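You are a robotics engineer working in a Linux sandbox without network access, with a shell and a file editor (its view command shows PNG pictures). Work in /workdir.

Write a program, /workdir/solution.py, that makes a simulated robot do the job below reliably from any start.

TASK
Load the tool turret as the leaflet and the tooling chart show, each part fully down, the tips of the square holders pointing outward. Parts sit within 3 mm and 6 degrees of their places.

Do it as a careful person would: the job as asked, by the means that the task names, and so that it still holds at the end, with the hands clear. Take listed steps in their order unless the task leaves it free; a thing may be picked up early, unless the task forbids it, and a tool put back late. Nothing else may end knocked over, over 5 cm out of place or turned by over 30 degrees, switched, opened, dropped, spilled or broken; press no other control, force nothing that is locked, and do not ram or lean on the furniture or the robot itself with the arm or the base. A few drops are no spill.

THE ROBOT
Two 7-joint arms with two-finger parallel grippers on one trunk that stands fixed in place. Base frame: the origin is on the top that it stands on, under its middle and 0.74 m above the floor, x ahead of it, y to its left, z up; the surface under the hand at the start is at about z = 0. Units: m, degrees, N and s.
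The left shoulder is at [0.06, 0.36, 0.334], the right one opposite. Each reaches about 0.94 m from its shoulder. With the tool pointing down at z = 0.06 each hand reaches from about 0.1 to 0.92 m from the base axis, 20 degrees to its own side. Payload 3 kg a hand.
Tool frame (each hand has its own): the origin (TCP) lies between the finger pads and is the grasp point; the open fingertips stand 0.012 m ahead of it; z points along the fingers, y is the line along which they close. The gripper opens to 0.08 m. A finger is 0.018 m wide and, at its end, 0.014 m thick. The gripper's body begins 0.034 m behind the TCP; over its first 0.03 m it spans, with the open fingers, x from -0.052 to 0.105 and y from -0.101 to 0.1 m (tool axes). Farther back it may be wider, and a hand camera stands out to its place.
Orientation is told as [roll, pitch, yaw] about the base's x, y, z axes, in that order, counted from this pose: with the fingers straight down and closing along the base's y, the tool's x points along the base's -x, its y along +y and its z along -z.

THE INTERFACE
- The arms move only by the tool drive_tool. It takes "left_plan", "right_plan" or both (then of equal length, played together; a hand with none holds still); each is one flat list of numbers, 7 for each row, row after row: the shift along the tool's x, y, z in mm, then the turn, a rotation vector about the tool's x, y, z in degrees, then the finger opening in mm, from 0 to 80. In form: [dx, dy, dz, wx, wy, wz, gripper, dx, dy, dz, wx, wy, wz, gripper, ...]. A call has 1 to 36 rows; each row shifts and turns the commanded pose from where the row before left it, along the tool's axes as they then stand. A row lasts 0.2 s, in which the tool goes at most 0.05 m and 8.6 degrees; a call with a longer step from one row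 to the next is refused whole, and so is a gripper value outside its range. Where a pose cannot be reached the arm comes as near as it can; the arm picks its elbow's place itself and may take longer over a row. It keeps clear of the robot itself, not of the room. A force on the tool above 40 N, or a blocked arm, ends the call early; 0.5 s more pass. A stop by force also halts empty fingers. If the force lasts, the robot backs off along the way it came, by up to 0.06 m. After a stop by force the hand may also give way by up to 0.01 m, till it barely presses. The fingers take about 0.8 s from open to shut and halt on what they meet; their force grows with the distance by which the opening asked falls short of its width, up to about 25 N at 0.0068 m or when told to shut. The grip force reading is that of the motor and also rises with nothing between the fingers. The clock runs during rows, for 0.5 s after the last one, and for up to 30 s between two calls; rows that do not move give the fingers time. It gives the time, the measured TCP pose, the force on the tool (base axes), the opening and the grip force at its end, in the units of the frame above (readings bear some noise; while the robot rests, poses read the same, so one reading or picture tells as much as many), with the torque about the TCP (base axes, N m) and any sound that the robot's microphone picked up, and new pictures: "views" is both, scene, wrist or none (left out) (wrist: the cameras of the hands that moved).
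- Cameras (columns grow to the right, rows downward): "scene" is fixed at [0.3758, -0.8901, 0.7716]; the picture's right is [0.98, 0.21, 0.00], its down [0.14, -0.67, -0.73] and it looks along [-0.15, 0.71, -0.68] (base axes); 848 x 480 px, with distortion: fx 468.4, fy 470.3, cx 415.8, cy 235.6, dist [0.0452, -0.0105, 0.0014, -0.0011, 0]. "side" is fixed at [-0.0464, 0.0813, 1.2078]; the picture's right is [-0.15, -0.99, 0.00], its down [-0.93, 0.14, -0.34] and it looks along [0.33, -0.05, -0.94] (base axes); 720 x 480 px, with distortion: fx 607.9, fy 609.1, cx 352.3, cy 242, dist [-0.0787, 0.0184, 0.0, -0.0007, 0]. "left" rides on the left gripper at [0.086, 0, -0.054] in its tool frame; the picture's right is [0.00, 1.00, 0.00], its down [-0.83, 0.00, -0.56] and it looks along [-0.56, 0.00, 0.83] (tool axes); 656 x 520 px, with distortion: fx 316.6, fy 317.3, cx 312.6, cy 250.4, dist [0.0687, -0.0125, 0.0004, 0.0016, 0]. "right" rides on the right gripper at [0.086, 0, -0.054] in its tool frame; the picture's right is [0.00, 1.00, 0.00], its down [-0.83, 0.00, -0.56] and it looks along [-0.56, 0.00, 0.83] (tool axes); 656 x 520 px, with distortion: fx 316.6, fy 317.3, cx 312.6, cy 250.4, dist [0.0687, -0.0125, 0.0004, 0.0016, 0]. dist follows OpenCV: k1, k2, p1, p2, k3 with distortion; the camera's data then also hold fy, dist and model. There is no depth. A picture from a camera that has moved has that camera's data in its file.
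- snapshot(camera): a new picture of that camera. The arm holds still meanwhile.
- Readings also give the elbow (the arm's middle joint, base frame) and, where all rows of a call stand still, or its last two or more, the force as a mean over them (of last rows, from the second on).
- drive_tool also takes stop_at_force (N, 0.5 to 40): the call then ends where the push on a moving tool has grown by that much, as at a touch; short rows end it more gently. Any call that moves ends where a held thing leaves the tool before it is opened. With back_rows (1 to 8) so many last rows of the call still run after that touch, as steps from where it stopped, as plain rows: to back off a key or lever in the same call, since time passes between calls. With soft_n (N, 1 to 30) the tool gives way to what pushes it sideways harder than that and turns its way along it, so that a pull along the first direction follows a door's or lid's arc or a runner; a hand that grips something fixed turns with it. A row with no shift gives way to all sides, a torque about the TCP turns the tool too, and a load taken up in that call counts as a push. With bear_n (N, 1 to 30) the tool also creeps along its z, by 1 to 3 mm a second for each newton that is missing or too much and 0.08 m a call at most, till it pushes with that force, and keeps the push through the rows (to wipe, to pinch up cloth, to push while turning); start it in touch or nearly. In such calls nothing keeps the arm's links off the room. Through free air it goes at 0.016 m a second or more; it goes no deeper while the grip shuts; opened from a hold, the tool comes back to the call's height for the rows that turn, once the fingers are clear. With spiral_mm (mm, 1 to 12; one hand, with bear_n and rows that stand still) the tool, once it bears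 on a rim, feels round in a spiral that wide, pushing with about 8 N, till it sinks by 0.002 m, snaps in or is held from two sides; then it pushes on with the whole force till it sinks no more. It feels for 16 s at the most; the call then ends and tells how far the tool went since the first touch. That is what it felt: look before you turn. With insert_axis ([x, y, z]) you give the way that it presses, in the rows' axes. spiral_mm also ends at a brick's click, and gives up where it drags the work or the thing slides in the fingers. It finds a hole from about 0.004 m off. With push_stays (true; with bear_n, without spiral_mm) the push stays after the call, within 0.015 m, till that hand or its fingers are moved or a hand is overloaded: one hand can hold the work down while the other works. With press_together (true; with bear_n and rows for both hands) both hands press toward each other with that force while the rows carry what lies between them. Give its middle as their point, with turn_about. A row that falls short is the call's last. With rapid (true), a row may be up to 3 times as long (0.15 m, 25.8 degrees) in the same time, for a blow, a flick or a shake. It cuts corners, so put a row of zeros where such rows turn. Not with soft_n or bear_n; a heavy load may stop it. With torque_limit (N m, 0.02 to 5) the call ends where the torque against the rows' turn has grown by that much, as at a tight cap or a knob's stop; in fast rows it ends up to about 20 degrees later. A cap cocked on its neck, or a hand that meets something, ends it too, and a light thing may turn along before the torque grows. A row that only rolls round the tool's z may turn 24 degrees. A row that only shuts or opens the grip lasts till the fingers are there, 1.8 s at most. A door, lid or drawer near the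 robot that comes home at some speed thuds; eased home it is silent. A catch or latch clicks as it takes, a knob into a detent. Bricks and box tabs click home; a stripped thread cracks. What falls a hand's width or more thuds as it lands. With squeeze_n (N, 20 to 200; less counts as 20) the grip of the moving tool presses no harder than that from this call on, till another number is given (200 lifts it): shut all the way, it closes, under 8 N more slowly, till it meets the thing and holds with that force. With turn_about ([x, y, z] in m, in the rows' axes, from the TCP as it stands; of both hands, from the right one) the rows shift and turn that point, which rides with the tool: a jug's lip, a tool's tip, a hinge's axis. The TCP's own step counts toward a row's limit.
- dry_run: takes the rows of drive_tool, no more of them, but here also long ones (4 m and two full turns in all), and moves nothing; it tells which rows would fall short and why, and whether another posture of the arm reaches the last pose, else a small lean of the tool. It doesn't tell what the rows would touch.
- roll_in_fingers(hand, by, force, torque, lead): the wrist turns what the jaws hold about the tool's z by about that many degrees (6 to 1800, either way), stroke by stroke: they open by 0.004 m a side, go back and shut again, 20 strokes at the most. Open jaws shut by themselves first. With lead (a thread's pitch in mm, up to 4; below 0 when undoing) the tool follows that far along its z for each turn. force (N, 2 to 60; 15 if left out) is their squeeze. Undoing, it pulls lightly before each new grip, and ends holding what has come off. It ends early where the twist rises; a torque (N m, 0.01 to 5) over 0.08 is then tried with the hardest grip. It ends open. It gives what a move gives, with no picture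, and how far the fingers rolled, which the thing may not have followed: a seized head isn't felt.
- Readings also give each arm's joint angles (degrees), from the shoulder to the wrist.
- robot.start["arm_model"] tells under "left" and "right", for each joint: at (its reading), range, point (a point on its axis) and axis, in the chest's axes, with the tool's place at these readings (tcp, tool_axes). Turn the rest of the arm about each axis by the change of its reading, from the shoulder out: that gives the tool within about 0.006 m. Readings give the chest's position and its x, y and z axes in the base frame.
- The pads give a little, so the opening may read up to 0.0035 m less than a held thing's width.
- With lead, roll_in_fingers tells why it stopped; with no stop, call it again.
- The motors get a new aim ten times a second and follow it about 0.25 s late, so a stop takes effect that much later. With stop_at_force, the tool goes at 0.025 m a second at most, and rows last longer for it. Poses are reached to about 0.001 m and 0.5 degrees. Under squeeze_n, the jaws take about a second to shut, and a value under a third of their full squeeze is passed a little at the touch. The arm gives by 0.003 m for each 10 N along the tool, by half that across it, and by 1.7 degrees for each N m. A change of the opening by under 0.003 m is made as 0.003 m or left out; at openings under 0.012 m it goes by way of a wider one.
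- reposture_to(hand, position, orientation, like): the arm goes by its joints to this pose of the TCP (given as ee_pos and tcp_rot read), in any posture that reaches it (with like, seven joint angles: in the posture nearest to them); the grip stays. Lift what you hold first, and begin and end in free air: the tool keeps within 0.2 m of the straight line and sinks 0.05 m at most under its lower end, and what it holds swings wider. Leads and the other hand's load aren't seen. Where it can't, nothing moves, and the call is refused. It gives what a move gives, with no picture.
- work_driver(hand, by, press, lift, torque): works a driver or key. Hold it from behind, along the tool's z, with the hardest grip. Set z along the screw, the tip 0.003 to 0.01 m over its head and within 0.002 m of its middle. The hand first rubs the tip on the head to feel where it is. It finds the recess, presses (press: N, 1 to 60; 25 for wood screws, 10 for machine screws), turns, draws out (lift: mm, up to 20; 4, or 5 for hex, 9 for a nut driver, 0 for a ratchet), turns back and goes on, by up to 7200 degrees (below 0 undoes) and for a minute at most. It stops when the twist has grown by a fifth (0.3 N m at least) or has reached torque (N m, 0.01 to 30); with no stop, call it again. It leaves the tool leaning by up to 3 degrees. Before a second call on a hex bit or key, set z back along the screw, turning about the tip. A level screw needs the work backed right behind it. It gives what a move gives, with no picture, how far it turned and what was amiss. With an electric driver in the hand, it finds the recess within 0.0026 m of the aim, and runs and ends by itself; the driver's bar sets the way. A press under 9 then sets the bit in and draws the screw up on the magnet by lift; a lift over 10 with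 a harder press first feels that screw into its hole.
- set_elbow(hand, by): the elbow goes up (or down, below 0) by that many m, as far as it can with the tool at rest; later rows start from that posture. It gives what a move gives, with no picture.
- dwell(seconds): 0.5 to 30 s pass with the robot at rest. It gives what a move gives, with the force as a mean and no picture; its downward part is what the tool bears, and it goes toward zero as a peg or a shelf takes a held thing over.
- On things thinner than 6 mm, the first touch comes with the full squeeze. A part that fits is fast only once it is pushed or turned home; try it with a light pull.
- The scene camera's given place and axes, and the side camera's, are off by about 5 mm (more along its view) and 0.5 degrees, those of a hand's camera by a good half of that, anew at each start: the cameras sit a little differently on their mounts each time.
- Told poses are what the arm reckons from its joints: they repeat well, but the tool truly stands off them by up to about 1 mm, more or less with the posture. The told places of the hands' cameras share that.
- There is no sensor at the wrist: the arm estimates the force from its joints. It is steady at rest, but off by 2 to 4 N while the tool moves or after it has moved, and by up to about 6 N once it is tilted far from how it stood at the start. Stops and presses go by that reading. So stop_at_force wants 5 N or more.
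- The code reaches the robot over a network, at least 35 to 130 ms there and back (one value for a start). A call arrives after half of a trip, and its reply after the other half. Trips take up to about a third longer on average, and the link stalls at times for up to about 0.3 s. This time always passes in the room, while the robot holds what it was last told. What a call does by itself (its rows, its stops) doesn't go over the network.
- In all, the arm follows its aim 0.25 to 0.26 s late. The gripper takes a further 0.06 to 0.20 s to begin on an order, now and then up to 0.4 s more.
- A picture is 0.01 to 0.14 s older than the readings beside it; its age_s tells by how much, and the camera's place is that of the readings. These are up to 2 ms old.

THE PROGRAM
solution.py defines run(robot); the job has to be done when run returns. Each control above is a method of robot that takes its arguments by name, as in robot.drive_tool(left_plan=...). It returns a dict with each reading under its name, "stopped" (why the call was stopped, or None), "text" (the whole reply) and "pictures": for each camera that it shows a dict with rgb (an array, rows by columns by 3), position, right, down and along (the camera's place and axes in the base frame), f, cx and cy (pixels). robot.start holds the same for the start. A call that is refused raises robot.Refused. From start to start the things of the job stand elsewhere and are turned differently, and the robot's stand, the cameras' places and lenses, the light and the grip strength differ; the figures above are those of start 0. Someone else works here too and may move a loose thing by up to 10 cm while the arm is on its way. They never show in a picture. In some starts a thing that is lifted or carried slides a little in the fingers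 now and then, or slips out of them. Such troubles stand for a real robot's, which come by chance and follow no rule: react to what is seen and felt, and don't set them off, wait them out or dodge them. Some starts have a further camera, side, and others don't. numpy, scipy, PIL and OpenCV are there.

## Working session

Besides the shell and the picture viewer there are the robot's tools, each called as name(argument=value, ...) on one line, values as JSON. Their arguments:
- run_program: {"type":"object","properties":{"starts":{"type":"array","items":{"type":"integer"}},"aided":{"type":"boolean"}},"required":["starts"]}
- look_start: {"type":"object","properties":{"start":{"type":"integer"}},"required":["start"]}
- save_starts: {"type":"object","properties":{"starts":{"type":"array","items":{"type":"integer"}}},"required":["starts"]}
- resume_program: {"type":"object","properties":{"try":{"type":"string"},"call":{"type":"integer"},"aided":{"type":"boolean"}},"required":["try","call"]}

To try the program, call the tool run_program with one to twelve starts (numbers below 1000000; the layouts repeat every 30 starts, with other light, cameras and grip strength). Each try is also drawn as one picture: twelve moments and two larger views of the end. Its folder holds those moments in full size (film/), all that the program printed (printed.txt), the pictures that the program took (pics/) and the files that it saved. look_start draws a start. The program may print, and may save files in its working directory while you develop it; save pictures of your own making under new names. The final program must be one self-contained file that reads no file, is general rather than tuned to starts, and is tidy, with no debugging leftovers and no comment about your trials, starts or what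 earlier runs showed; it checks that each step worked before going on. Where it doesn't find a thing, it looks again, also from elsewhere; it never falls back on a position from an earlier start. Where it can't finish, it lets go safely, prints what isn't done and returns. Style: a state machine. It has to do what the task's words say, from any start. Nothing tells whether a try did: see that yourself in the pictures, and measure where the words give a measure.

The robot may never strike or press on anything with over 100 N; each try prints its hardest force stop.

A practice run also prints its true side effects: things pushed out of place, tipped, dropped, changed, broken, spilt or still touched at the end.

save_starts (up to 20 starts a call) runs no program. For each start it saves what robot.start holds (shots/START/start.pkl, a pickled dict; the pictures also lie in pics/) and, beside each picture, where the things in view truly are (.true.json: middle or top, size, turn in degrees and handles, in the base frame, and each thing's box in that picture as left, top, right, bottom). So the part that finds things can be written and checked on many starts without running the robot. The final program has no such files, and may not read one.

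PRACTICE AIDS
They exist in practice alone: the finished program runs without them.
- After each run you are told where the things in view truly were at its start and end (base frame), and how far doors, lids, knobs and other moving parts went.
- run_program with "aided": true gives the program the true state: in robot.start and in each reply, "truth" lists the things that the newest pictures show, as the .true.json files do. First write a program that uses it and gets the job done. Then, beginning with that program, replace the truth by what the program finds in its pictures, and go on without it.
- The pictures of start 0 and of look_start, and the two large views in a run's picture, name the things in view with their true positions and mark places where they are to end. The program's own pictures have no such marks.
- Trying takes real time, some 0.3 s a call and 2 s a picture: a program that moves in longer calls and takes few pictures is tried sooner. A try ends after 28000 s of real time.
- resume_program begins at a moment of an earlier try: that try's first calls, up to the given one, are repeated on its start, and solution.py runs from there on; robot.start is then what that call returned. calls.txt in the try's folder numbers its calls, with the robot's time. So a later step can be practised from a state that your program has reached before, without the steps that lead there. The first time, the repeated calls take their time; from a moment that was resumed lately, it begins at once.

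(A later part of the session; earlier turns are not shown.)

```bash
cd /workdir; cat src/p3_arm.py; cat runs/033_start244/printed.txt | head -50; sed -n 325,350p runs/033_start244/calls.txt | cut -c1-260
```

```text
# ---------------------------------------------------------------------------------- the robot

DOWN = np.diag([-1.0, 1.0, -1.0])                         # the tool's axes at roll = pitch = yaw = 0
CAMERA = frame((0.086, 0, -0.054), turn(1, rad(-34.2)) @ turn(2, np.pi / 2))
WIDEST = 0.08
PAD = 0.003                                               # the pads' middle lies so far ahead of the TCP
HAND_BODY = [Solid(oblong(-0.023, 0.023, -0.104, 0.104, 0.006), -0.125, -0.034),
             box(-0.053, -0.02, -0.019, 0.019, -0.08, -0.043),
             profile_xz([(0.098, -0.046), (0.072, -0.064), (0.086, -0.083), (0.112, -0.066)], 0.014),
             profile_xz([(0.03, -0.087), (0.03, -0.098), (0.08, -0.077), (0.076, -0.066)], 0.006),
             Solid(0.046, -0.16, -0.105), box(-0.03, 0.03, -0.1, 0.1, -0.152, -0.108)]
BODY_POINTS = np.vstack([solid.surface(spacing) for solid, spacing
                         in zip(HAND_BODY, (0.011, 0.01, 0.01, 0.012, 0.018, 0.025))])
HAND_BALLS = np.array([(0, y, z) for y in (-0.075, -0.025, 0.025, 0.075) for z in (-0.06, -0.115)]
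                      + [(0.09, 0, -0.064), (0.05, 0, -0.08), (-0.03, 0, -0.06), (0, -0.04, -0.01), (0, 0.04, -0.01)])
HAND_RADII = np.array([0.038] * 8 + [0.025, 0.025, 0.032, 0.03, 0.03])

# Balls that fill the right arm's links: the joint, from, to, radius. The left arm is its mirror image.
LINKS = [(0, (0, 0, -0.19), (0, 0, -0.12), 0.058), (0, (0, -0.02, -0.09), (0, -0.07, 0), 0.06),
         (1, (0, 0.07, 0), (0, 0.02, 0.09), 0.06), (1, (0, 0, 0.12), (0, 0, 0.23), 0.06),
         (2, (0, 0, 0.24), (0.0825, 0.052, 0.316), 0.061), (3, (0, -0.052, 0), (-0.0825, 0, 0.09), 0.061),
         (4, (0, 0, -0.28), (0, 0, -0.215), 0.058), (4, (0, 0.04, -0.18), (0, 0.085, -0.09), 0.04),
         (4, (0, 0.08, -0.03), (0, 0.06, 0), 0.052), (5, (0, 0, 0), (-0.088, 0, 0), 0.05),
         (5, (-0.088, 0, -0.045), (-0.088, 0, 0.06), 0.047)]
BALL_JOINT = np.repeat([link[0] for link in LINKS], 3)
BALL_PLACE = np.vstack([np.linspace(link[1], link[2], 3) for link in LINKS])
BALL_RADII = np.r_[np.repeat([link[3] for link in LINKS], 3), HAND_RADII]
TRUNK, FOREARM, MOVING_LINKS = slice(0, 12), slice(21, None), slice(6, len(BALL_JOINT))
UPPER_ARM, LOWER_ARM, WRIST = np.array([0.0825, 0, 0.316]), np.array([-0.0825, 0, 0.384]), np.array([-0.088, 0, 0.207])


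def fingers(opening):
    """The solids of both fingers in the tool frame."""
    solids = []
    for side in (turn(2, np.pi / 2), turn(2, -np.pi / 2)):
        pose = frame(side @ (X * opening / 2), side @ turn(0, np.pi / 2))
        solids += [Solid([(0, -0.006), (0.0145, -0.006), (0.0145, 0.012), (0, 0.012)], -0.009, 0.009, pose=pose),
                   Solid([(0.006, -0.034), (0.027, -0.034), (0.027, -0.027), (0.0145, -0.006), (0.004, -0.006)],
                         -0.0105, 0.0105, pose=pose)]
    return solids


@functools.cache
def finger_points(opening):
    return np.vstack([solid.surface(0.005) for solid in fingers(opening)])


def tool_axes(pitch, yaw):
    return turn(2, yaw) @ turn(1, pitch) @ DOWN


def looking(target, distance, yaw, dip):
    """The tool pose whose camera looks at the target, toward yaw and so far below the horizon."""
    axes = tool_axes(dip - rad(55.8), yaw) @ CAMERA[:3, :3]
    return frame(target - distance * axes[:, 2], axes) @ inverse(CAMERA)


class Arm:
    """Kinematics and state of one arm."""

    def __init__(self, name, start):
        model = start["arm_model"][name]
        self.name = name
        self.side = 1 if name == "left" else -1
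        self.shoulder = np.add(start["chest position"], model["point"][0])
        self.low, self.high = rad(model["range"]).T
        self.signs = np.array([-self.side, 1] * 3 + [-self.side])
        self.mirror = np.array([1, -self.side, 1])
        self.mount = np.eye(4)                            # correction of the camera's told pose
        self.white = None                                 # how the camera shows a grey as light as the bench
        self.asked = WIDEST                               # the opening last asked for
        self.load = None                                  # the part in the fingers, in the tool frame
        self.barred = []                                  # postures to which no way was found
        self.read(start)

    def read(self, reply):
        def value(key):
            return np.array(reply[f"{self.name}_{key}"], float)
        self.pose = frame(value("ee_pos"), Rotation.from_euler("xyz", value("tcp_rot"), True).as_matrix() @ DOWN)
        self.joints, self.opening = rad(value("joint angles")), float(value("width"))

    def chain(self, joints):
        """Origins and axes of the seven links; the last is the tool."""
        angles = np.moveaxis(joints * self.signs, -1, 0)
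        axes = list(itertools.accumulate((turn(2 - i % 2, a) for i, a in enumerate(angles)), np.matmul))
        elbow = self.shoulder + axes[2] @ UPPER_ARM
        wrist = elbow + axes[3] @ LOWER_ARM
        shoulder = np.broadcast_to(self.shoulder, elbow.shape)
        return np.stack([shoulder] * 3 + [elbow, wrist, wrist, wrist + axes[5] @ WRIST], -2), np.stack(axes, -3)

    def tool(self, joints):
        origins, axes = self.chain(joints)
        return frame(origins[..., 6, :], axes[..., 6, :, :])

    def balls(self, joints):
        origins, axes = self.chain(joints)
        links = origins[..., BALL_JOINT, :] + np.einsum("...kij,kj->...ki", axes[..., BALL_JOINT, :, :],
                                                       BALL_PLACE * self.mirror)
        return np.concatenate([links, apply(frame(origins[..., 6, :], axes[..., 6, :, :]), HAND_BALLS)], -2)

    def slack(self, joints):
        """How far each joint is from its nearer end."""
        return np.minimum(joints - self.low, self.high - joints)

    def postures(self, pose, count=110):
        """Joint angles that reach the pose, for a sweep of the last joint."""
        q7 = np.linspace(self.low[6], self.high[6], count) * self.signs[6]
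        hand = pose[:3, :3] @ turn(2, -q7)
        span = pose[:3, 3] - hand @ WRIST - self.shoulder
        bend = ((norm(span) ** 2 - UPPER_ARM @ UPPER_ARM - LOWER_ARM @ LOWER_ARM)
                / (2 * norm(UPPER_ARM) * norm(LOWER_ARM)))
        q4 = np.arccos(np.clip(bend, -1, 1)) + angle_between(UPPER_ARM, LOWER_ARM)
        in_forearm = turn(1, -q4) @ UPPER_ARM + LOWER_ARM
        in_hand = np.einsum("nji,nj->ni", hand, span)
        sine = -in_hand[:, 1] / in_forearm[:, 0]
        valid = (abs(bend) < 1) & (abs(sine) < 1)
        first = np.arcsin(np.clip(sine, -1, 1))
        found = []
        for q5 in (first, np.copysign(np.pi, first) - first):
            q6 = np.arctan2(in_forearm[:, 0] * np.cos(q5), in_forearm[:, 2]) - np.arctan2(in_hand[:, 0], in_hand[:, 2])
            q6 = (q6 + np.pi / 2) % (2 * np.pi) - np.pi / 2
            upper = hand @ turn(1, -q6) @ turn(2, -q5) @ turn(1, -q4)
            for way in (1, -1):
                joints = self.signs * np.c_[np.arctan2(way * upper[:, 1, 2], way * upper[:, 0, 2]),
                                            way * np.arccos(np.clip(upper[:, 2, 2], -1, 1)),
                                            np.arctan2(way * upper[:, 2, 1], -way * upper[:, 2, 0]), q4, q5, q6, q7]
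                found.append(joints[valid & (self.slack(joints).min(1) > rad(1))])
        return np.vstack(found)

    def follow(self, joints, poses):
        """The joint angles along a way of the tool, from each of the given postures, with least motion."""
        path = []
        for pose in poses:
            for _ in range(2):
                origins, axes = self.chain(joints)
                lines = np.stack([axes[..., i, :, 2 - i % 2] for i in range(7)], -2) * self.signs[:, None]
                jacobian = np.concatenate([np.cross(lines, origins[..., 6:, :] - origins), lines], -1)
                error = np.concatenate([pose[..., :3, 3] - origins[..., 6, :],
                                        rotvec(pose[..., :3, :3] @ np.swapaxes(axes[..., 6, :, :], -1, -2))], -1)
                square = np.swapaxes(jacobian, -1, -2) @ jacobian + 1e-6 * np.eye(6)
                joints = joints + (jacobian @ np.linalg.solve(square, error[..., None]))[..., 0]
            path.append(joints)
        return np.stack(path, -2)

    def own_gap(self, balls):
        """The gap between the forearm and hand and the arm's own shoulder."""
        gaps = norm(balls[..., FOREARM, None, :] - balls[..., None, TRUNK, :])
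        return (gaps - BALL_RADII[FOREARM, None] - BALL_RADII[TRUNK]).min((-1, -2))

grip: a square holder is not where it was
carry: there is no place for the sleeve
carry: there is no place for the sleeve
carry: there is no place for the sleeve
carry: there is no place for the sleeve
carry: there is no place for the sleeve
carry: there is no place for the sleeve
carry: there is no place for the sleeve
carry: there is no place for the sleeve
carry: there is no place for the sleeve
carry: there is no place for the sleeve
carry: there is no place for the sleeve
carry: there is no place for the sleeve
carry: there is no place for the sleeve
carry: there is no place for the sleeve
carry: there is no place for the sleeve
carry: there is no place for the sleeve
carry: there is no place for the sleeve
carry: there is no place for the sleeve
carry: there is no place for the sleeve
carry: there is no place for the sleeve
carry: there is no place for the sleeve
carry: there is no place for the sleeve
carry: there is no place for the sleeve
carry: there is no place for the sleeve
carry: there is no place for the sleeve
carry: there is no place for the sleeve
carry: there is no place for the sleeve
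carry: there is no place for the sleeve
carry: there is no place for the sleeve
Not done: sleeve in station 5, stock stop in station 7, boring bar in station 4, reamer in station 5, twist drill in station 2
325 576.6 s drive_tool
326 597.7 s reposture_to
327 600.3 s reposture_to
328 601.3 s drive_tool
329 604.1 s reposture_to
330 606.7 s reposture_to
331 608.3 s reposture_to
332 609.9 s reposture_to
333 610.0 s snapshot
334 611.0 s drive_tool
335 614.8 s drive_tool
336 614.8 s snapshot
337 616.7 s drive_tool
338 617.5 s drive_tool
339 617.5 s snapshot
340 648.3 s drive_tool
341 648.4 s snapshot
342 679.1 s drive_tool
343 679.2 s snapshot
344 710.0 s drive_tool
345 710.1 s snapshot
346 740.9 s drive_tool
347 740.9 s snapshot
348 770.9 s drive_tool
349 771.0 s snapshot
350 801.7 s drive_tool
```

```bash
cd /workdir; cat src/p5_scene.py; cat src/p8_looking.py
```

```text
# --------------------------------------------------------------------- what is on the bench

CELL = 0.005
GROUND = np.moveaxis(np.mgrid[-0.15:0.9:CELL, -1.0:1.0:CELL], 0, -1)


class Verdict(namedtuple("Verdict", "gain support match edges")):
    """The area that a thing newly explains; the shares of its area that it does, and that have its colours;
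    and the share of its outline that lies on edges."""

    @property
    def certain(self):
        return self.match > 0.7 and self.edges > 0.5

    @property
    def distinct(self):
        return self.match > 0.5 and self.edges > 0.42

    @property
    def convincing(self):
        return self.support > 0.25 and self.match > 0.6 and self.edges > 0.28

    @property
    def plausible(self):
        return self.match > 0.25 and self.edges > 0.26


def share_out(finds, wanted):
    """The things that suit the wanted kinds best, one of each find: {kind: (worth, thing)}."""
    worths = np.reshape([[find.get(kind, [0])[0] for kind in wanted] for find in finds], (len(finds), len(wanted)))
    return [finds[row][wanted[column]][1] for row, column in zip(*linear_sum_assignment(worths, maximize=True))
            if worths[row, column] > 0]


class Scene:
    """The things that are known, and the search for them in the views."""

    def __init__(self, arms):
        self.arms = arms
        self.things = [Thing(MAST)] + [Thing(FOOT, frame(arm.shoulder * (1, 1, 0))) for arm in arms]
        self.bench = None
        self.hints = []                                   # parts that may be there, each after its worth
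        self.in_vain = []                                 # places where the hand went for a part and did not get it
        self.chance = np.random.default_rng(0)

    def all(self, *kinds):
        return [thing for thing in self.things if thing.kind in kinds]

    def without(self, *things):
        return [thing for thing in self.things if thing not in things]

    def scenery(self, *ignored):
        return self.without(*ignored) + ([self.bench] if self.bench else [])

    def forget(self, part):
        """Has the part searched for anew, and believed less readily at the same place."""
        self.things.remove(part)
        self.in_vain.append(part.middle)

    def missing(self):
        return PARTS + FURNITURE - Counter(thing.kind for thing in self.things)

    def balance(self, views):
        """Takes each camera's white balance from the commonest colour on the bench before the robot."""
        places = at_height(np.mgrid[0.05:0.55:0.01, -0.45:0.45:0.01].reshape(2, -1).T, 0)
        for arm in self.arms:
            samples = []
            for view in (view for view in views if view.arm is arm):
                u, v = np.clip(view.project(places), 0, view.size - 1).astype(int).T
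                samples.append(cv2.blur(view.rgb, (5, 5))[v, u][view.open[v, u]])
            samples = np.vstack(samples) + 1.0
            warmth = np.log(samples[:, 0] / samples[:, 2])
            counts, bounds = np.histogram(warmth, 100)
            commonest = bounds[ndimage.gaussian_filter1d(counts * 1.0, 1).argmax():][:2].mean()
            arm.white = np.median(samples[abs(warmth - commonest) < 0.07], 0) / BENCH_TINT
        for view in views:
            view.develop()

    def votes(self, views, colour, heights, blur):
        """For cells at these heights: how much of what is seen there has the colour, with no known cause."""
        seen, agreed = np.zeros((2, len(heights), GROUND.size // 2), np.float32)
        for view in views:
            coarse = np.moveaxis(np.mgrid[0:view.size[0] + 4:4, 0:view.size[1] + 4:4], 0, -1)
            depth, expected = (values.reshape(coarse.shape[:2])
                               for values in view.expect(self.scenery(), coarse.reshape(-1, 2)))
            for layer, height in enumerate(heights):
                places = at_height(GROUND.reshape(-1, 2), height)
                pixels = view.project(places)
                shown = np.flatnonzero(view.flags_at(pixels))
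                flags, cells = view.flags_at(pixels[shown]), tuple((pixels[shown] / 4 + 0.5).astype(int).T)
                clear = depth[cells] > view.depth(places[shown])
                news = (flags & expected[cells] == 0) | (self.bench is None)
                seen[layer, shown] += clear & (news | (expected[cells] != flag("any")))
                agreed[layer, shown] += clear & news & (flags & flag(colour) > 0)
        seen, agreed = ndimage.gaussian_filter(np.reshape([seen, agreed], (2, -1, *GROUND.shape[:2])),
                                               blur / CELL, axes=(2, 3))
        return agreed / (seen + 0.5)

    def find_bench(self, views):
        top = ndimage.binary_opening(self.votes(views, "bench", [0], CELL)[0] > 0.35, iterations=4)
        labels = ndimage.label(top)[0]
        if not labels.any():
            raise Trouble("the bench is not to be seen")
        (x0, y0), (x1, y1) = np.percentile(GROUND[labels == np.bincount(labels[top]).argmax()], (0, 100), 0)
        self.bench = Thing(Kind("bench", [box(x0 + 0.015, x1 - 0.015, y0 + 0.015, y1 - 0.015, -0.001, 0, "bench")]))
        self.things.append(Thing(Kind("back wall", [box(x1, x1 + 0.1, y0, y1, 0, 0.9)])))

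    def level(self, place, *kinds):
        """The height of the bench, or of the turret, a stand or a thing of these kinds on it, under the place."""
        above = frame((*place[:2], 0.2), DOWN)
        depths = [paint(thing.kind.solids, inverse(thing.pose) @ above, np.float32(Z[:, None]))[0][0]
                  for thing in self.all(TURRET, HOLDER_STAND, TOOL_STAND, *kinds)]
        return max([0] + [0.2 - float(depth) for depth in depths])

    def socketed(self, pose):
        """Whether a part at that pose has its foot down in the turret, a stand or a part on them."""
        return pose[2, 2] > 0.99 and self.level(pose[:3, 3]) > 0

    def leads(self, kind, views):
        """The likeliest places for the key solid of a thing of that kind."""
        heights = [0.012, 0.028, 0.044, 0.06, 0.078] if kind in PARTS else [min(kind.length, DECK) - 0.002]
        blur = np.clip(kind.key.radius * 0.4, CELL * 0.6, 0.035)
        for heights, count in [(heights, 12)] + [([0.1], 4)] * (kind in RODS):
            votes = (self.votes(views, kind.key.colour.split()[0], heights, blur)
                     * (self.bench.kind.key.sideways(GROUND) < 0))
            best = votes.max(0)
            peaks = (best == ndimage.maximum_filter(best, int(3 * blur / CELL) + 3)) & (best > 0.18)
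            places = np.c_[GROUND[peaks], np.array(heights)[votes.argmax(0)[peaks]]]
            yield from places[np.argsort(-best[peaks])[:count]]

    def evidence(self, kind, views, place, spread, ignored=(), fineness=1):
        grain = np.sqrt(kind.size * min(kind.key.radius, kind.size)) / 9 / fineness
        return Evidence(views, place, kind.size + spread, grain, self.scenery(*ignored), 5 if kind.size < 0.045 else 8)

    def match(self, thing, views):
        """The share of the thing's area in the views that has its colours; 1 if none shows it."""
        evidence = self.evidence(thing.kind, views, thing.middle, 0.003, [thing])
        return evidence.weigh(thing.kind.solids, thing.pose[None])[2][0] if evidence.views else 1

    def guesses(self, kind, views, place):
        """Things of that kind near the place, one for each way to rest that the colours speak for."""
        spread = max(0.012, kind.size * 0.4)
        evidence = self.evidence(kind, views, place, spread + norm(kind.key.middle - kind.middle))
        bearers = PARTS if place[2] > 0.08 else ()
        level = self.level(place, *bearers) if kind in PARTS else 0
        poses = []
        for axes in kind.rests:
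            upright = abs(axes[2, 2]) > 0.99
            yaws = np.arange(1 if upright and kind.symmetric else 12) * np.pi / 6
            if kind in BOARDS:
                yaws = np.linspace(-0.5, 0.5, 12)
            ways = ON_THE_LEVEL * (1, 1, 1, 1, 1, 0.035 / kind.size)
            pose = evidence.climb(kind, kind.resting(place[:2], turn(2, yaws) @ axes, level),
                                  ways[:2] if len(yaws) == 1 else ways, spread / 1.5, self.chance)
            if upright and kind in PARTS:
                pose = shifted(pose, (self.level(pose[:3, 3], *bearers) - level) * Z)
            poses.append(pose)
        gains, supports, _ = evidence.weigh(kind.solids, np.array(poses))
        things = [Thing(kind, pose) for pose, gain, support in zip(poses, gains, supports)
                  if gain > 0.5 * gains.max() and support > 0.2]
        for thing in things:
            if thing.axis[2] > 0.99:
                self.choose_spin(thing, views, {TURRET: 8, SQUARE: 4}.get(kind, 1))
        return things

    def choose_spin(self, thing, views, count):
        """Picks the best of so many turns of the thing about its own axis."""
        if count > 1:
            poses = thing.pose @ spun(np.arange(count) * 2 * np.pi / count)
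            evidence = self.evidence(thing.kind, views, thing.middle, 0.02, [thing], 3)
            thing.pose = poses[evidence.weigh(thing.kind.shapes(thing.pose), poses)[0].argmax()]

    def find_tip(self, holder, views):
        """Turns a square holder by quarters if its tip plainly points another way; tells whether it did."""
        others = self.without(holder) + [Thing(BLOCK, holder.pose)]
        poses = holder.pose @ spun(np.arange(4) * np.pi / 2)
        scores = [sum((Edges(view, Thing(TIP, pose), others, 0.0015).met(pose) - 0.3).sum() for view in views)
                  for pose in poses]
        best = np.argmax(np.add(scores, (5, 0, 0, 0)))
        holder.pose = poses[best]
        return best > 0

    def find_flutes(self, tool, views):
        """Turns a drill or reamer end for end if its flutes plainly show at the foot; tells whether it did."""
        others, top = self.without(tool), tool.kind.length
        inverted = np.nansum([view.roughness(tool, 0.004, 0.03, others)
                              - view.roughness(tool, top - 0.03, top - 0.004, others) for view in views]) > 0.04
        if inverted:
            tool.pose = tool.pose @ tool.kind.end_for_end
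        return inverted

    def judge(self, thing, views, ways=ON_THE_LEVEL):
        """Fits the thing to its edges in the views, and tells how well they bear it out."""
        views = self.evidence(thing.kind, views, thing.middle, 0.01, [thing]).views
        if not views:
            return Verdict(0, 0, 0, 0)
        edges = fit(thing, views, self.things, ways, 0.04 if thing.kind in BOARDS else 0.003 + 0.05 * thing.kind.size)
        orient = {SQUARE: self.find_tip, DRILL: self.find_flutes, REAMER: self.find_flutes}.get(thing.kind)
        if orient and edges > 0.22 and orient(thing, views):
            edges = fit(thing, views, self.things, ways, 0.002)
        evidence = self.evidence(thing.kind, views, thing.middle, 0.003, [thing], 1.5)
        return Verdict(*np.ravel(evidence.weigh(thing.kind.shapes(thing.pose), thing.pose[None])), edges)

    def overlaps(self, thing):
        core = apply(thing.pose, thing.kind.key.middle[None])
        points = apply(thing.pose, thing.kind.surface) if thing.kind in PARTS else core
        return any(other.distance(core)[0] < 0 or (other.distance(points) < -0.004).mean() > 0.15
                   for other in self.without(thing))

    def search_furniture(self, views):
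        for kinds in ([TURRET], BOARDS, [HOLDER_STAND], [TOOL_STAND]):
            self.search_at_rest(kinds, views)

    def search_parts(self, views, lenient=False):
        self.search_sockets(views, RODS, TOOL_STAND)
        for kinds in ([ROUND, SQUARE], [STOP], [STOPPER], [SLEEVE], [DRILL], [BORING_BAR, REAMER]):
            holders = [] if {ROUND, STOPPER} & {*kinds} else [ROUND, SLEEVE]
            self.search_sockets(views, kinds, TURRET, HOLDER_STAND, TOOL_STAND, *holders)
            self.search_at_rest(kinds, views, lenient)

    def believes(self, thing, verdict, views, lenient):
        """Whether a find is taken as real. A part has to be plainly shown, unless it was looked for just there."""
        if not verdict.convincing or self.overlaps(thing):
            return False
        failures = sum(norm(thing.middle - place) < 0.01 for place in self.in_vain)
        enough = verdict.edges > 0.34 and failures < 3 if lenient else verdict.distinct and not failures
        return thing.kind in FURNITURE or (enough and any(view.shows(thing, self.things) for view in views))

    def best_hint(self, visited):
        """The likeliest place of a missing part, away from the places visited; or None."""
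        hints = [(worth, thing.middle) for worth, thing in self.hints if self.missing()[thing.kind]
                 and all(norm(thing.middle - place) > 0.06 for place in visited) and not self.overlaps(thing)]
        return max(hints, key=lambda hint: hint[0], default=(0, None))[1]

    def search_at_rest(self, kinds, views, lenient=False):
        """Follows the leads for missing things that look alike, and shares them out among the kinds."""
        wanted = [kind for kind in kinds for _ in range(self.missing()[kind])]
        kinds, known, finds = list(dict.fromkeys(wanted)), list(self.things), []
        for place in itertools.chain(*(self.leads(kind, views) for kind in kinds)):
            if len(finds) > len(wanted) + 1 or min(thing.distance(place[None])[0] for thing in self.things) < 0.003:
                continue
            near = self.evidence(kinds[0], views, place, 0.02).views
            find = {}
            for thing in itertools.chain(*(self.guesses(kind, near, place) for kind in kinds)):
                verdict = self.settle(thing, near) if lenient else self.judge(thing, near)
                trace("lead", thing, verdict)
                worth = verdict.gain * verdict.edges ** 2 * (1.1 if thing.axis[2] > 0.99 else 1)
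                if worth > 0 and self.bench.kind.key.sideways(thing.middle) < 0:
                    self.hints.append((verdict.support * verdict.edges ** 2, thing))
                if worth > find.get(thing.kind, [0])[0] and self.believes(thing, verdict, near, lenient):
                    find[thing.kind] = worth, thing
            if find:
                finds.append(find)
                self.things.append(max(find.values(), key=lambda option: option[0])[1])
        self.things[:] = known
        for thing in share_out(finds, wanted):
            self.things.append(thing)
            self.settle(thing, views)

    def settle(self, thing, views):
        """Fits a thing at rest to its edges; a part is let lean, rise or sink where that fits clearly better."""
        level, rest = self.judge(thing, views), Thing(thing.kind, thing.pose)
        evidence = self.evidence(thing.kind, views, thing.middle, 0.006, [thing], 1.5)
        if thing.kind not in PARTS or len(evidence.views) < 2:
            return level
        thing.pose = evidence.climb(thing.kind, rest.pose[None], ANY_WAY * (1, 1, 1, 2, 2, 1), 0.002, self.chance)
        leaning = self.judge(thing, views, ANY_WAY)
        trace("settle", thing, level, leaning)
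        change = max(angle_between(thing.axis, rest.axis) / rad(5), abs(thing.middle - rest.middle)[2] / 0.003)
        lowest = apply(thing.pose, thing.kind.vertices)[:, 2].min()
        if change > 1 and leaning.edges > level.edges + 0.04 and lowest > -0.004:
            return leaning
        thing.pose = rest.pose
        return level

    def reconsider(self, part, verdict, views):
        """Lets a part that is borne out only poorly rest in another way at its place, if that fits clearly better."""
        self.things.remove(part)
        best, place = verdict.edges + 0.12, apply(part.pose, part.kind.key.middle[None])[0]
        for guess in [Thing(part.kind, part.pose)] + self.guesses(part.kind, views, place):
            other = self.settle(guess, views)
            trace("reconsider", guess, other, verdict)
            if other.edges > best and other.match > verdict.match - 0.05 and not sits(guess, part.pose):
                part.pose, best = guess.pose, other.edges
        self.things.append(part)

    def is_free(self, host, socket):
        mouth = apply(host.pose, np.array([(socket.x, socket.y, socket.top - 0.003)]))
        return all(thing.distance(mouth)[0] > 0 for thing in self.without(host))

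    def carries(self, host):
        """Whether a part sits in one of the host's sockets."""
        return not all(self.is_free(host, socket) for socket in host.kind.sockets)

    def free_seats(self, kind, *hosts):
        """The poses of a part of that kind in the free sockets of things of the hosts' kinds."""
        return [host.seat(socket, kind) for host in self.all(*hosts)
                if host.kind in FURNITURE or self.socketed(host.pose)
                for socket in host.kind.sockets if fits(kind, socket) and self.is_free(host, socket)]

    def search_sockets(self, views, kinds, *hosts):
        """Looks for missing parts of these kinds in the sockets of the hosts."""
        wanted = [kind for kind in kinds for _ in range(self.missing()[kind])]
        finds = defaultdict(dict)
        for kind in dict.fromkeys(wanted):
            for seat in self.free_seats(kind, *hosts):
                thing = Thing(kind, seat)
                if self.match(thing, views) < 0.45:
                    continue
                self.choose_spin(thing, views, 1 if kind.symmetric else 24)
                verdict = self.judge(thing, views, 0.3 * ON_THE_LEVEL)
                trace("socket", thing, verdict)
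                if verdict.convincing or verdict.distinct:
                    thing.pose = frame(seat[:3, 3], thing.pose[:3, :3])
                    finds[tuple(seat[:2, 3].round(2))][kind] = verdict.match * verdict.edges, thing
        self.things += share_out(list(finds.values()), wanted)

    def calibrate(self, views):
        """Finds how each hand camera sits on its mount, from what the views show of turret and stands."""
        marks = self.all(TURRET, HOLDER_STAND, TOOL_STAND)
        scale = np.r_[[0.004] * 3, [0.008] * 3]
        for reach in (0.006, 0.005, 0.003, 0.002, 0.001):
            pairs = [(view, thing) for view in views for thing in marks
                     if view.depth(thing.middle) > 0.05 and view.flags_at(view.project(thing.middle))]
            edges = [Edges(view, thing, self.things, reach) for view, thing in pairs]
            mounts = [arm.mount for arm in self.arms]

            def posed(parameters):
                for arm, mount, change in zip(self.arms, mounts, parameters[:12].reshape(2, 6)):
                    arm.mount = mount @ twist(change * scale)
                return {thing: moved(thing.pose, thing.kind.middle, 0.004 * change @ ON_THE_LEVEL)
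                        for thing, change in zip(marks, parameters[12:].reshape(-1, 3))}

            def poses(parameters):
                new = posed(parameters)
                return [new[thing] for _, thing in pairs]

            for thing, pose in posed(adjust(edges, poses, 12 + 3 * len(marks))).items():
                thing.pose = pose

    def prop_boards(self, views):
        for board in self.all(*BOARDS):
            self.judge(board, views)
            self.things.append(Thing(prop(board.kind), board.pose))

    def placed(self):
        """The parts that sit in their places, by job."""
        placed = {}
        for turret, job in itertools.product(self.all(TURRET), JOBS):
            seat = loaded(turret, placed)[job].pose
            placed.update((job, part) for part in self.all(job[0]) if sits(part, seat))
        return placed

    def confirm(self, thing, views):
        """The verdict on the thing, or None if it is gone; corrects its pose, or only its spin if it is seated."""
        before, middle, seated = thing.pose, thing.middle, thing in self.placed().values()
        verdict = self.judge(thing, views)
        trace("confirm", thing, verdict, before)
        sights = middle - np.array([view.pose[:3, 3] for view in views])
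        aside = (norm(np.cross(sights, thing.middle - middle)) / norm(sights)).max()
        there = verdict.plausible and not (seated and aside > 0.0035)
        if seated or not there:
            thing.pose = before @ spun(there * rotvec((inverse(before) @ thing.pose)[:3, :3])[2])
        return verdict if there else None

    def gone(self, view):
        """The loose things that are plainly not where the view should show them."""
        return [thing for thing in self.all(*PARTS, HOLDER_STAND, TOOL_STAND)
                if view.depth(thing.middle) < 0.35 and view.shows(thing, self.things)
                and self.match(thing, [view]) < 0.3 and not self.confirm(thing, [view])]

    def review(self, views, lenient=False):
        """Forgets the loose things that the views show to be gone, and searches for all that is missing."""
        for kind in [*PARTS][::-1] + [HOLDER_STAND, TOOL_STAND]:
            for thing in self.all(kind):
                showing = [view for view in views if view.shows(thing, self.things)]
                if showing and not self.carries(thing):
                    before, verdict = thing.pose, self.confirm(thing, showing)
                    if not verdict:
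                        self.things.remove(thing)
                    elif len(showing) == 1:
                        thing.pose = before
                    elif kind in PARTS and not verdict.certain:
                        self.reconsider(thing, verdict, showing)
        self.search_furniture(views)
        self.search_parts(views, lenient)

    def upside_down(self, thing, view):
        """Whether the thing is a stopper whose flange lies toward the end that was taken for its foot."""
        if thing.kind is not STOPPER:
            return False
        pin, flange = Thing(PIN, thing.pose), Thing(FLANGE, thing.pose)
        ways = ANY_WAY[:3] if abs(thing.axis[2]) > 0.99 else ANY_WAY
        for reach in (0.002, 0.0015, 0.001, 0.0007, 0.0007):
            def poses(parameters):
                changes = 0.004 * parameters[1:] @ ways
                return (moved(pin.pose, PIN.middle, changes),
                        moved(flange.pose, PIN.middle, changes) @ frame(0.004 * parameters[0] * Z))
            edges = [Edges(view, piece, self.without(thing) + [pin, flange], reach) for piece in (pin, flange)]
            pin.pose, flange.pose = poses(adjust(edges, poses, len(ways) + 1))
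        offset = (inverse(pin.pose) @ flange.pose)[2, 3]
        trace("flange", thing, offset)
        return -0.0015 < offset < -0.0002

    def register(self, view, load):
        """Corrects the place of a view by the turret in it; tells by how much its told place was off."""
        turret = self.all(TURRET)[0]
        seen = Thing(TURRET, turret.pose)
        edges = fit(seen, [view], self.without(turret) + [load], ANY_WAY[:3], 0.003)
        error = seen.middle - turret.middle
        trace("register", error, edges)
        if edges < 0.2 or norm(error) > 0.004:
            return np.zeros(3)
        view.told, view.tool = shifted(view.told, -error), shifted(view.tool, -error)
        return error

    def measure(self, load, view):
        """Finds how the load lies in the fingers, between which it can slide and swing; tells how surely."""
        kind, (x, y, z) = load.kind, view.tool[:3, :3].T
        held, pads = Thing(kind, view.tool @ load.pose), view.tool @ frame(PAD * Z)
        upward = np.cross(y, held.middle - view.pose[:3, 3])
        verdict = self.judge(held, [view], np.array([np.r_[y, 0 * y], np.r_[upward / norm(upward), 0 * y]]))
        trace("measure", held, verdict, view.tool @ load.pose)
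        if verdict.edges < 0.6:
            ways = np.array([np.r_[x, 0 * x], np.r_[z, 0 * z], np.r_[0 * y, 30 * y]])
            evidence = self.evidence(kind, [view], held.middle, kind.size)
            swings = pads @ frame(axes=turn(1, rad(np.arange(-100, 101, 10)))) @ inverse(pads) @ held.pose
            axis, widest = held.axis, np.pi if verdict.edges < 0.45 else rad(20)
            widest_end_on = np.pi if verdict.edges < 0.4 or verdict.match < 0.78 else rad(4)
            poses = np.array([evidence.climb(kind, starts, 0.5 * ways, 0.008, self.chance)
                              for starts in np.split(swings, 7)])
            gains = evidence.weigh(kind.solids, poses)[0]
            best, match = verdict.edges * (1 + 0.6 * verdict.edges), verdict.match - 0.05
            for swung in (Thing(kind, pose) for pose in poses[gains > 0.75 * gains.max()]):
                other = self.judge(swung, [view], ways)
                trace("swung", swung, other)
                merit = other.edges - 15 * max(swung.distance(pads[None, :3, 3])[0] - 0.004, 0)
                allowed = min(widest, widest_end_on) if view.end_on(swung) else widest
                if merit > best and other.match > match and angle_between(swung.axis, axis) < allowed:
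                    held, verdict, best = swung, other, merit
            trace("measure", held, verdict, view.tool @ load.pose)
        if verdict.plausible:
            load.pose = inverse(view.tool) @ held.pose
        return verdict


# ----------------------------------------------------------------------------------- looking

# The survey's camera places (x, y toward the arm's own side, z), with yaw and dip in degrees.
SURVEY = np.array([(0.2, -0.03, 0.42, -20, 80), (0.22, 0.2, 0.42, -40, 88), (0.33, 0.08, 0.46, 0, 90),
                   (0.44, 0.15, 0.5, 90, 88), (0.44, 0.58, 0.5, 90, 88), (0.34, 0.4, 0.46, 0, 90),
                   (0.18, 0.6, 0.44, 35, 88), (0.3, 0.72, 0.44, 0, 88)])
UNSEEN = Thing(Kind("all that may stand on the bench",
                    [box(0.17, 0.8, -1, 1, 0, 0.27), box(-0.1, 0.2, -1, 1, 0, 0.13), box(0.76, 0.9, -1, 1, 0, 0.9)]))


class Eyes:
    """Takes the hand cameras to where they see what is asked."""

    def __init__(self, planner):
        self.planner, self.rig, self.scene = planner, planner.rig, planner.scene

    def snap(self, arm, reach=np.inf):
        view = View(arm, self.rig.other(arm), self.rig.robot.snapshot(camera=arm.name)["pictures"][arm.name], reach)
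        if arm.white is not None:
            view.develop()
        trace("snap", view, self.scene, reach)
        return view

    def tour(self, arm, shots):
        """A view for each shot that the arm can get to; a shot is a list of tool poses, the best first."""
        self.rig.park(self.rig.other(arm))
        views = []
        for tools in shots:
            stance = self.planner.viewpoint(arm, tools)
            with contextlib.suppress(NoWay):
                if stance:
                    self.rig.travel(arm, stance.hover)
                    views.append(self.snap(arm))
        return views

    def everywhere(self, scatter=0.0):
        """Views of the whole bench, from the survey's places or scattered about them."""
        views = []
        for arm in self.rig.arms:
            places = SURVEY + scatter * self.scene.chance.normal(0, (0.05, 0.05, 0.03, 30, 8), SURVEY.shape)
            views += self.tour(arm, [looking(np.array([x, y * arm.side, z]), 0, rad(yaw * arm.side), rad(dip))
                                     for x, y, z, yaw, dip in places])
        return views

    def around(self, place, distance, arm=None):
        """Views of a place from three sides, by the given arm or the nearer one."""
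        arm = arm or min(self.rig.arms, key=lambda arm: norm(arm.shoulder - place))
        heading = np.arctan2(*(place - arm.shoulder)[1::-1]) + self.scene.chance.normal(0, 0.15)
        return self.tour(arm, [[looking(place, distance * far, heading + rad(side + swing), rad(dip))
                                for far in (1, 1.3) for dip in (58, 72) for swing in (0, 20, -20)]
                               for side in (-80, 0, 80)])
```

```bash
cd /workdir; cat src/p2_things.py; cat dev/build.py; cat dev/spot.py; ls dev
```

```text
# ---------------------------------------------------------------------- the things of the job

Socket = namedtuple("Socket", "x y top floor radius")
Hold = namedtuple("Hold", "width heights offsets ways", defaults=((0.0, 0.0045, 0.008), (np.eye(3),)))
CROSSWISE, ENDWISE = turn(2, np.pi / 2), turn(0, np.pi / 2)   # the fingers close along the part's x or z, not its y


class Kind:
    """The shape of a sort of thing. Its z axis points up when it stands, from its foot at 0.

    key is the solid that shows best. faces are flat shapes on the solids, and lit ones those that stand out
    only when they are turned up to the light. lying gives tilt and spin of the other ways in which it can rest,
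    and guards are zones that the robot will not enter.
    """

    def __init__(self, name, solids, key=0, faces=(), lit=(), sockets=(), holds=(), lying=(), guards=()):
        self.name, self.solids, self.faces, self.sockets, self.holds = name, solids, list(faces), sockets, holds
        self.symmetric = all(solid.round for solid in solids)
        self.rests = [turn(1, rad(tilt)) @ turn(2, rad(spin)) for tilt, spin in [(0, 0), *lying]]
        self.vertices = np.vstack([solid.vertices for solid in solids + self.faces])
        self.length = self.vertices[:, 2].max()
        self.middle = Z * self.length / 2
        self.end_for_end = frame(Z * self.length, turn(0, np.pi))
        self.size = norm(self.vertices - self.middle).max()
        self.shank, self.key, self.lit, self.guards = solids[0], solids[key], list(lit), list(guards)

    def shapes(self, pose):
        """All that shows of a thing of this kind at the pose."""
        return self.solids + (self.lit if pose[2, 2] > 0.7 else []) + self.faces

    def surface(self):
        return np.vstack([solid.surface(0.008) for solid in self.solids])

    def resting(self, xy, axes, level=0.0):
        """Poses with the key solid over xy and the lowest point at that level."""
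        place = -(axes @ self.key.middle)
        place[..., :2] += xy
        place[..., 2] = level - (axes[..., 2, :] @ self.vertices.T).min(-1)
        return frame(place, axes)


def face(section, z, colour, xy=(0, 0)):
    return Solid(section, z, z + 0.0002, colour, pose=frame((*xy, 0)))


def shank(length, colour="steel bench dark", radius=0.01):
    return Solid(radius, 0, length, colour, (0.001, 0))


ROUND = Kind("round holder", [shank(0.032), Solid(0.0195, 0.032, 0.068, "black dark navy", (0.001, 0.001))], 1,
             faces=[face(0.0108, 0.068, "dark")], lit=[face(0.0188, 0.0679, "black sheen")],
             sockets=[Socket(0, 0, 0.068, 0.04, 0.0108)],
             holds=[Hold(0.039, (0.054, 0.06, 0.046, 0.038)), Hold(0.02, (0.012, 0.004)),
                    Hold(0.068, (0.034,), ways=[ENDWISE])],
             lying=[(90, 0), (180, 0)])
SQUARE = Kind("square holder",
              [shank(0.032),
               Solid(oblong(-0.02, 0.02, -0.02, 0.02, 0.0015), 0.032, 0.062, "grey black dark navy", (0.001, 0.001)),
               Solid([(0.02, -0.006), (0.039, -0.006), (0.044, 0.006), (0.02, 0.006)], 0.047, 0.059, "black dark"),
               Solid([(0.034, -0.005), (0.04, -0.005), (0.044, 0.005), (0.034, 0.005)], 0.059, 0.062, "gold")], 1,
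              faces=[face(0.004, 0.0648, "black", (x, 0)) for x in (-0.009, 0.009)],
              lit=[face(oblong(-0.019, 0.019, -0.019, 0.019), 0.062, "grey")],
              holds=[Hold(0.04, (0.049, 0.055, 0.06), (0.0, 0.008)),
                     Hold(0.04, (0.037, 0.047, 0.056), (0.016, 0.019, 0.022), [CROSSWISE]),
                     Hold(0.012, (0.053, 0.059), (0.032,)), Hold(0.02, (0.012,), (0.0,), [np.eye(3), CROSSWISE]),
                     Hold(0.064, (0.032,), (0.0,), [ENDWISE])],
              lying=[(90, 90), (90, 180), (90, 270), (169, 90), (169, 270), (180, 0)])
STOPPER = Kind("red stopper",
               [Solid(0.01, 0, 0.02, "red", (0.0018, 0)), Solid(0.017, 0.02, 0.025, "red", (0.0006, 0.0006)),
                Solid(0.01, 0.025, 0.044, "red", (0, 0.0018))], 1,
               holds=[Hold(0.02, (0.037, 0.04, 0.043)), Hold(0.02, (0.008, 0.005, 0.002)),
                      Hold(0.044, (0.022,), ways=[ENDWISE])],
               lying=[(70, 0), (90, 0), (180, 0)])
SLEEVE = Kind("sleeve", [shank(0.026, "gold"), Solid(0.014, 0.026, 0.038, "gold", (0.0005, 0.001))], 1,
              faces=[face(0.0068, 0.038, "brown")], sockets=[Socket(0, 0, 0.038, -0.002, 0.0068)],
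              holds=[Hold(0.028, (0.0375, 0.041, 0.033)), Hold(0.02, (0.008, 0.002)),
                     Hold(0.038, (0.019,), ways=[ENDWISE])],
              lying=[(81, 0), (180, 0)])
STOP = Kind("stock stop", [shank(0.046), Solid(0.016, 0.046, 0.068, "blue", (0.0005, 0.003))], 1,
            holds=[Hold(0.032, (0.056, 0.062, 0.05)), Hold(0.02, (0.028, 0.014, 0.004)),
                   Hold(0.068, (0.034,), ways=[ENDWISE])],
            lying=[(83, 0), (180, 0)])
DRILL = Kind("twist drill", [Solid(0.006, 0, 0.116, "black", (0.001, 0.003))],
             holds=[Hold(0.012, (0.091, 0.1, 0.075, 0.055, 0.108, 0.032, 0.01))], lying=[(90, 0)])
REAMER = Kind("reamer", [shank(0.06, "steel cream", 0.006), Solid(0.0065, 0.06, 0.09, "steel black")],
              holds=[Hold(0.013, (0.066, 0.076, 0.085)), Hold(0.012, (0.045, 0.025, 0.007))], lying=[(90, 0)])
BORING_BAR = Kind("boring bar", [Solid(0.01, 0, 0.052, "steel cream", (0.001, 0.003), taper=3),
                                 Solid(0.007, 0.052, 0.08, "steel"), Solid(0.007, 0.08, 0.088, "gold"),
                                 Solid(0.007, 0.088, 0.092, "steel", (0, 0.0015))],
                  holds=[Hold(0.014, (0.068, 0.078, 0.086)), Hold(0.02, (0.038, 0.022, 0.007))], lying=[(90, 0)])
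RODS = [DRILL, BORING_BAR, REAMER]

# A stopper looks the same either way up, but for its flange, which lies half a millimetre toward the knob.
PIN = Kind("stopper's pin", [Solid(0.01, 0, 0.044, "red", (0.0018, 0.0018))],
           faces=[face(*ring, "red") for ring in ((0.0082, -0.0002), (0.01, 0.0017), (0.01, 0.0421), (0.0082, 0.044))])
FLANGE = Kind("stopper's flange", [Solid(0.017, 0.0195, 0.0245, "red", (0.0006, 0.0006))])

# A square holder looks the same from four sides, but for its tip.
BLOCK, TIP = Kind("square holder's block", SQUARE.solids[:2]), Kind("square holder's tip", SQUARE.solids[2:])

# The leaflet's steps 2 to 5 with the chart's stations, numbered anticlockwise from the arrow.
STEPS = [[(SQUARE, 1), (SQUARE, 6), (STOPPER, 3), (STOPPER, 8)],
         [(ROUND, 2), (ROUND, 4), (ROUND, 5), (ROUND, 7)],
         [(SLEEVE, 2), (SLEEVE, 5)],
         [(STOP, 7), (BORING_BAR, 4), (REAMER, 5), (DRILL, 2)]]
JOBS = [job for step in STEPS for job in step]
PARTS = Counter(kind for kind, _ in JOBS)

DECK, HUB = 0.056, 0.066
STATIONS = circle(0.086, 8, np.pi)


def octagon(across):
    return circle(across / 2 / np.cos(np.pi / 8), 8, np.pi / 8)


TURRET = Kind("turret", [Solid(octagon(0.228), 0, DECK, "metal dark"), Solid(octagon(0.132), DECK, HUB, "metal"),
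                         box(-0.013, 0.013, -0.135, 0.135, 0, 0.008, "blue")],
              faces=[face(octagon(0.228), DECK - 0.0001, "bright")]
              + [face(0.011, DECK, "black grey", xy) for xy in STATIONS]
              + [face(oblong(-0.009, 0.009, -0.009, 0.009), HUB, "paper", xy) for xy in circle(0.053, 8)]
              + [face([(-0.043, 0.0), (-0.032, -0.008), (-0.032, 0.008)], HUB, "gold")],
              sockets=[Socket(x, y, DECK, 0.018, 0.0108) for x, y in STATIONS])


def stand(name, length, width, height, holes):
    top = oblong(-length / 2, length / 2, -width / 2, width / 2, 0.004)
    return Kind(name, [Solid(top, 0, height, "cream brown")],
                faces=[face(top, height - 0.0001, "cream")]
                + [face(r, height, "brown black", (x, y)) for x, y, r in holes],
                sockets=[Socket(x, y, height, 0.004, r) for x, y, r in holes])


def board(name, width):
    return Kind(name, [profile_xz([(-0.097, 0.002), (-0.093, 0), (0.058, 0.262), (0.054, 0.265)],
                                  width / 2, "paper metal")])


def prop(board):
    """What holds a board up from behind."""
    return Kind("prop", [profile_xz([(-0.09, 0), (0.1, 0), (0.062, 0.26)], board.key.high - 0.002)])


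HOLDER_STAND = stand("holder stand", 0.132, 0.132, 0.038,
                     [(x, y, 0.011) for x in (-0.038, 0.038) for y in (-0.038, 0.038)])
TOOL_STAND = stand("tool stand", 0.162, 0.052, 0.032, [(-0.055, 0, 0.011), (0, 0, 0.007), (0.055, 0, 0.011)])
LEAFLET, CHART = BOARDS = board("leaflet", 0.42), board("tooling chart", 0.34)
FURNITURE = Counter({TURRET: 1, LEAFLET: 1, CHART: 1, HOLDER_STAND: 2, TOOL_STAND: 2})
MAST = Kind("camera mast", [Solid(0.052, 0, 0.08), box(-0.115, 0.078, -0.034, 0.034, 0.07, 0.105),
                            Solid(0.028, 0, 0.9, pose=frame((0, 0, 0.1), turn(1, rad(-11))))])
FOOT = Kind("arm's foot", [Solid(0.073, 0, 0.06, "metal"), Solid(0.064, 0.06, 0.15, "metal"),
                           Solid(oblong(-0.157, 0.025, -0.097, 0.097, 0.01), 0, 0.022, "metal"),
                           Solid(oblong(-0.13, 0.03, -0.088, 0.088, 0.025), 0.022, 0.11, "metal")],
            guards=[Solid(0.094, 0, 0.17)])


class Thing:
    """A thing at a pose in the base frame."""

    def __init__(self, kind, pose=np.eye(4)):
        self.kind, self.pose = kind, pose

    @property
    def middle(self):
        return self.pose[:3, :3] @ self.kind.middle + self.pose[:3, 3]

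    @property
    def axis(self):
        return self.pose[:3, 2]

    def distance(self, points, guarded=False):
        local = apply(inverse(self.pose), points)
        return np.min([solid.distance(local) for solid in self.kind.solids + self.kind.guards * guarded], 0)

    def seat(self, socket, kind):
        """The pose of a part of that kind when it is fully down in the socket."""
        wide = [solid.low for solid in kind.solids if solid.radius > socket.radius]
        depth = min([socket.top - socket.floor] + wide)
        return self.pose @ frame((socket.x, socket.y, socket.top - depth))


def loaded(turret, placed):
    """For each job of the leaflet, its part: the one in `placed`, or else one as it is to sit."""
    parts, hosts = {}, {}
    for kind, station in JOBS:
        if station in hosts:
            pose = hosts[station].seat(hosts[station].kind.sockets[0], kind)
        else:
            socket = TURRET.sockets[station - 1]
            pose = turret.seat(socket, kind) @ spun(np.arctan2(socket.y, socket.x))
        parts[kind, station] = hosts[station] = placed.get((kind, station)) or Thing(kind, pose)
    return parts


def sits(part, pose):
    """Whether the part is at the pose, with a margin to what the task allows."""
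    offset = inverse(pose) @ part.pose
    angle = angle_between(offset[:3, 2], Z) if part.kind.symmetric else norm(rotvec(offset[:3, :3]))
    return norm(apply(offset, part.kind.middle[None])[0] - part.kind.middle) < 0.0025 and angle < rad(4.5)


def fits(kind, socket):
    return 0 < socket.radius - kind.shank.radius < 0.002


def clearance(things, points, radii=0.0, enough=0.05):
    """The least gap, at most `enough`, from each set of balls (sets, balls, 3) to things and bench."""
    gaps = np.minimum((points[..., 2] - radii).min(-1), enough)
    low, high = points.min(-2), points.max(-2)
    for thing in things:
        corners = apply(thing.pose, np.vstack([solid.vertices for solid in thing.kind.solids + thing.kind.guards]))
        near = norm(np.maximum(np.maximum(low - corners.max(0), corners.min(0) - high), 0)) < enough + np.max(radii)
        if near.any():
            gaps[near] = np.minimum(gaps[near], (thing.distance(points[near], True) - radii).min(-1))
    return gaps
import sys,glob,re
def source(extra=None, upto=None):
    fs=sorted(glob.glob('/workdir/src/p*.py'))
    if upto: fs=[f for f in fs if any(u in f for u in upto)]
    s=''.join(open(f).read() for f in fs)
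    return s+(open(extra).read() if extra else '')
HOOK='''

_run = run
def run(robot):
    r=REC[0]=Rec(robot); TR.clear()
    try: _run(r)
    finally: r.save(); pickle.dump(TR,open('trace.pkl','wb'))
'''
if __name__=='__main__':
    a=sys.argv[1:]
    s=source(a[1] if len(a)>1 else None)
    if a and a[0]=='dev': s+='\n'+open('/workdir/dev/hook.py').read()+HOOK
    else:
        s=re.sub(r'^ *trace\(.*\)\n','',s,flags=re.M);s=re.sub(r'\n{4,}','\n\n\n',s)
    open('/workdir/solution.py','w').write(s); print(len(s.splitlines()),'lines')
"""crops of a place in a run's hand pictures: spot.py RUN x y z [from to]"""
import sys,glob,json,cv2,numpy as np
d=glob.glob('/workdir/runs/'+sys.argv[1])[0];P=np.array(list(map(float,sys.argv[2:5])));lo,hi=map(int,sys.argv[5:7]) if len(sys.argv)>5 else (0,9999)
ims=[]
for f in sorted(glob.glob(d+'/pics/*.json')):
    n=int(f.split('/')[-1][:3])
    if not lo<=n<=hi or not('left' in f or 'right' in f): continue
    j=json.load(open(f))
    if 'position' not in j: continue
    v=P-j['position'];z=v@j['along']
    if z<0.05: continue
    u,w=j['cx']+j['f']*(v@j['right'])/z,j['cy']+j['f']*(v@j['down'])/z
    if not(20<u<636 and 20<w<500): continue
    im=cv2.imread(f[:-5]+'.png');r=int(j['f']*0.07/z);im=cv2.copyMakeBorder(im,r,r,r,r,0)
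    c=cv2.resize(im[int(w):int(w)+2*r,int(u):int(u)+2*r],(220,220),interpolation=cv2.INTER_CUBIC)
    cv2.putText(c,f'{n} {np.linalg.norm(v):.2f}',(3,16),0,0.5,(0,255,255),1);ims.append(c)
ims=ims[:30]
while len(ims)%6: ims.append(ims[0]*0)
cv2.imwrite('/workdir/view/a.png',np.vstack([np.hstack(ims[i:i+6]) for i in range(0,len(ims),6)]))
__pycache__
all.sh
ax.py
ba0.py
build.py
c1.py
c2.py
cal0.npy
ch.py
col.pkl
crops.py
cs.py
data.py
dk.py
dr.py
dr2.py
dry.py
ed.py
ends.py
eo.py
exp1.py
fake.py
final_a.py
final_b.py
hook.py
kin0.py
ld.py
ld2.py
lib0.py
lib1.py
lint.py
lk.py
ls.py
lv.py
m1.py
m2.py
m3.py
mc.py
mont.py
mt.py
mt2.py
mt3.py
mt4.py
p1.py
p2.py
pf.py
pl.py
rp.py
rv.py
safe_017.py
scenes
sh.py
shp.py
sl.py
sm.py
so.py
so2.py
so3.py
so4.py
sp.py
spot.py
st.py
survey.py
sw.py
t1.py
t2.py
t3.py
top.py
tr.py
truth.py
tt.py
v1.py
v2.py
v3.py
v4.py
v5.py
v6.py
vis0.py
why.py
why2.py
why3.py
why4.py
why5.py
x_drop.py
x_dry.py
x_keep.py
x_prof.py
x_rp.py
x_survey.py
zm.py
```

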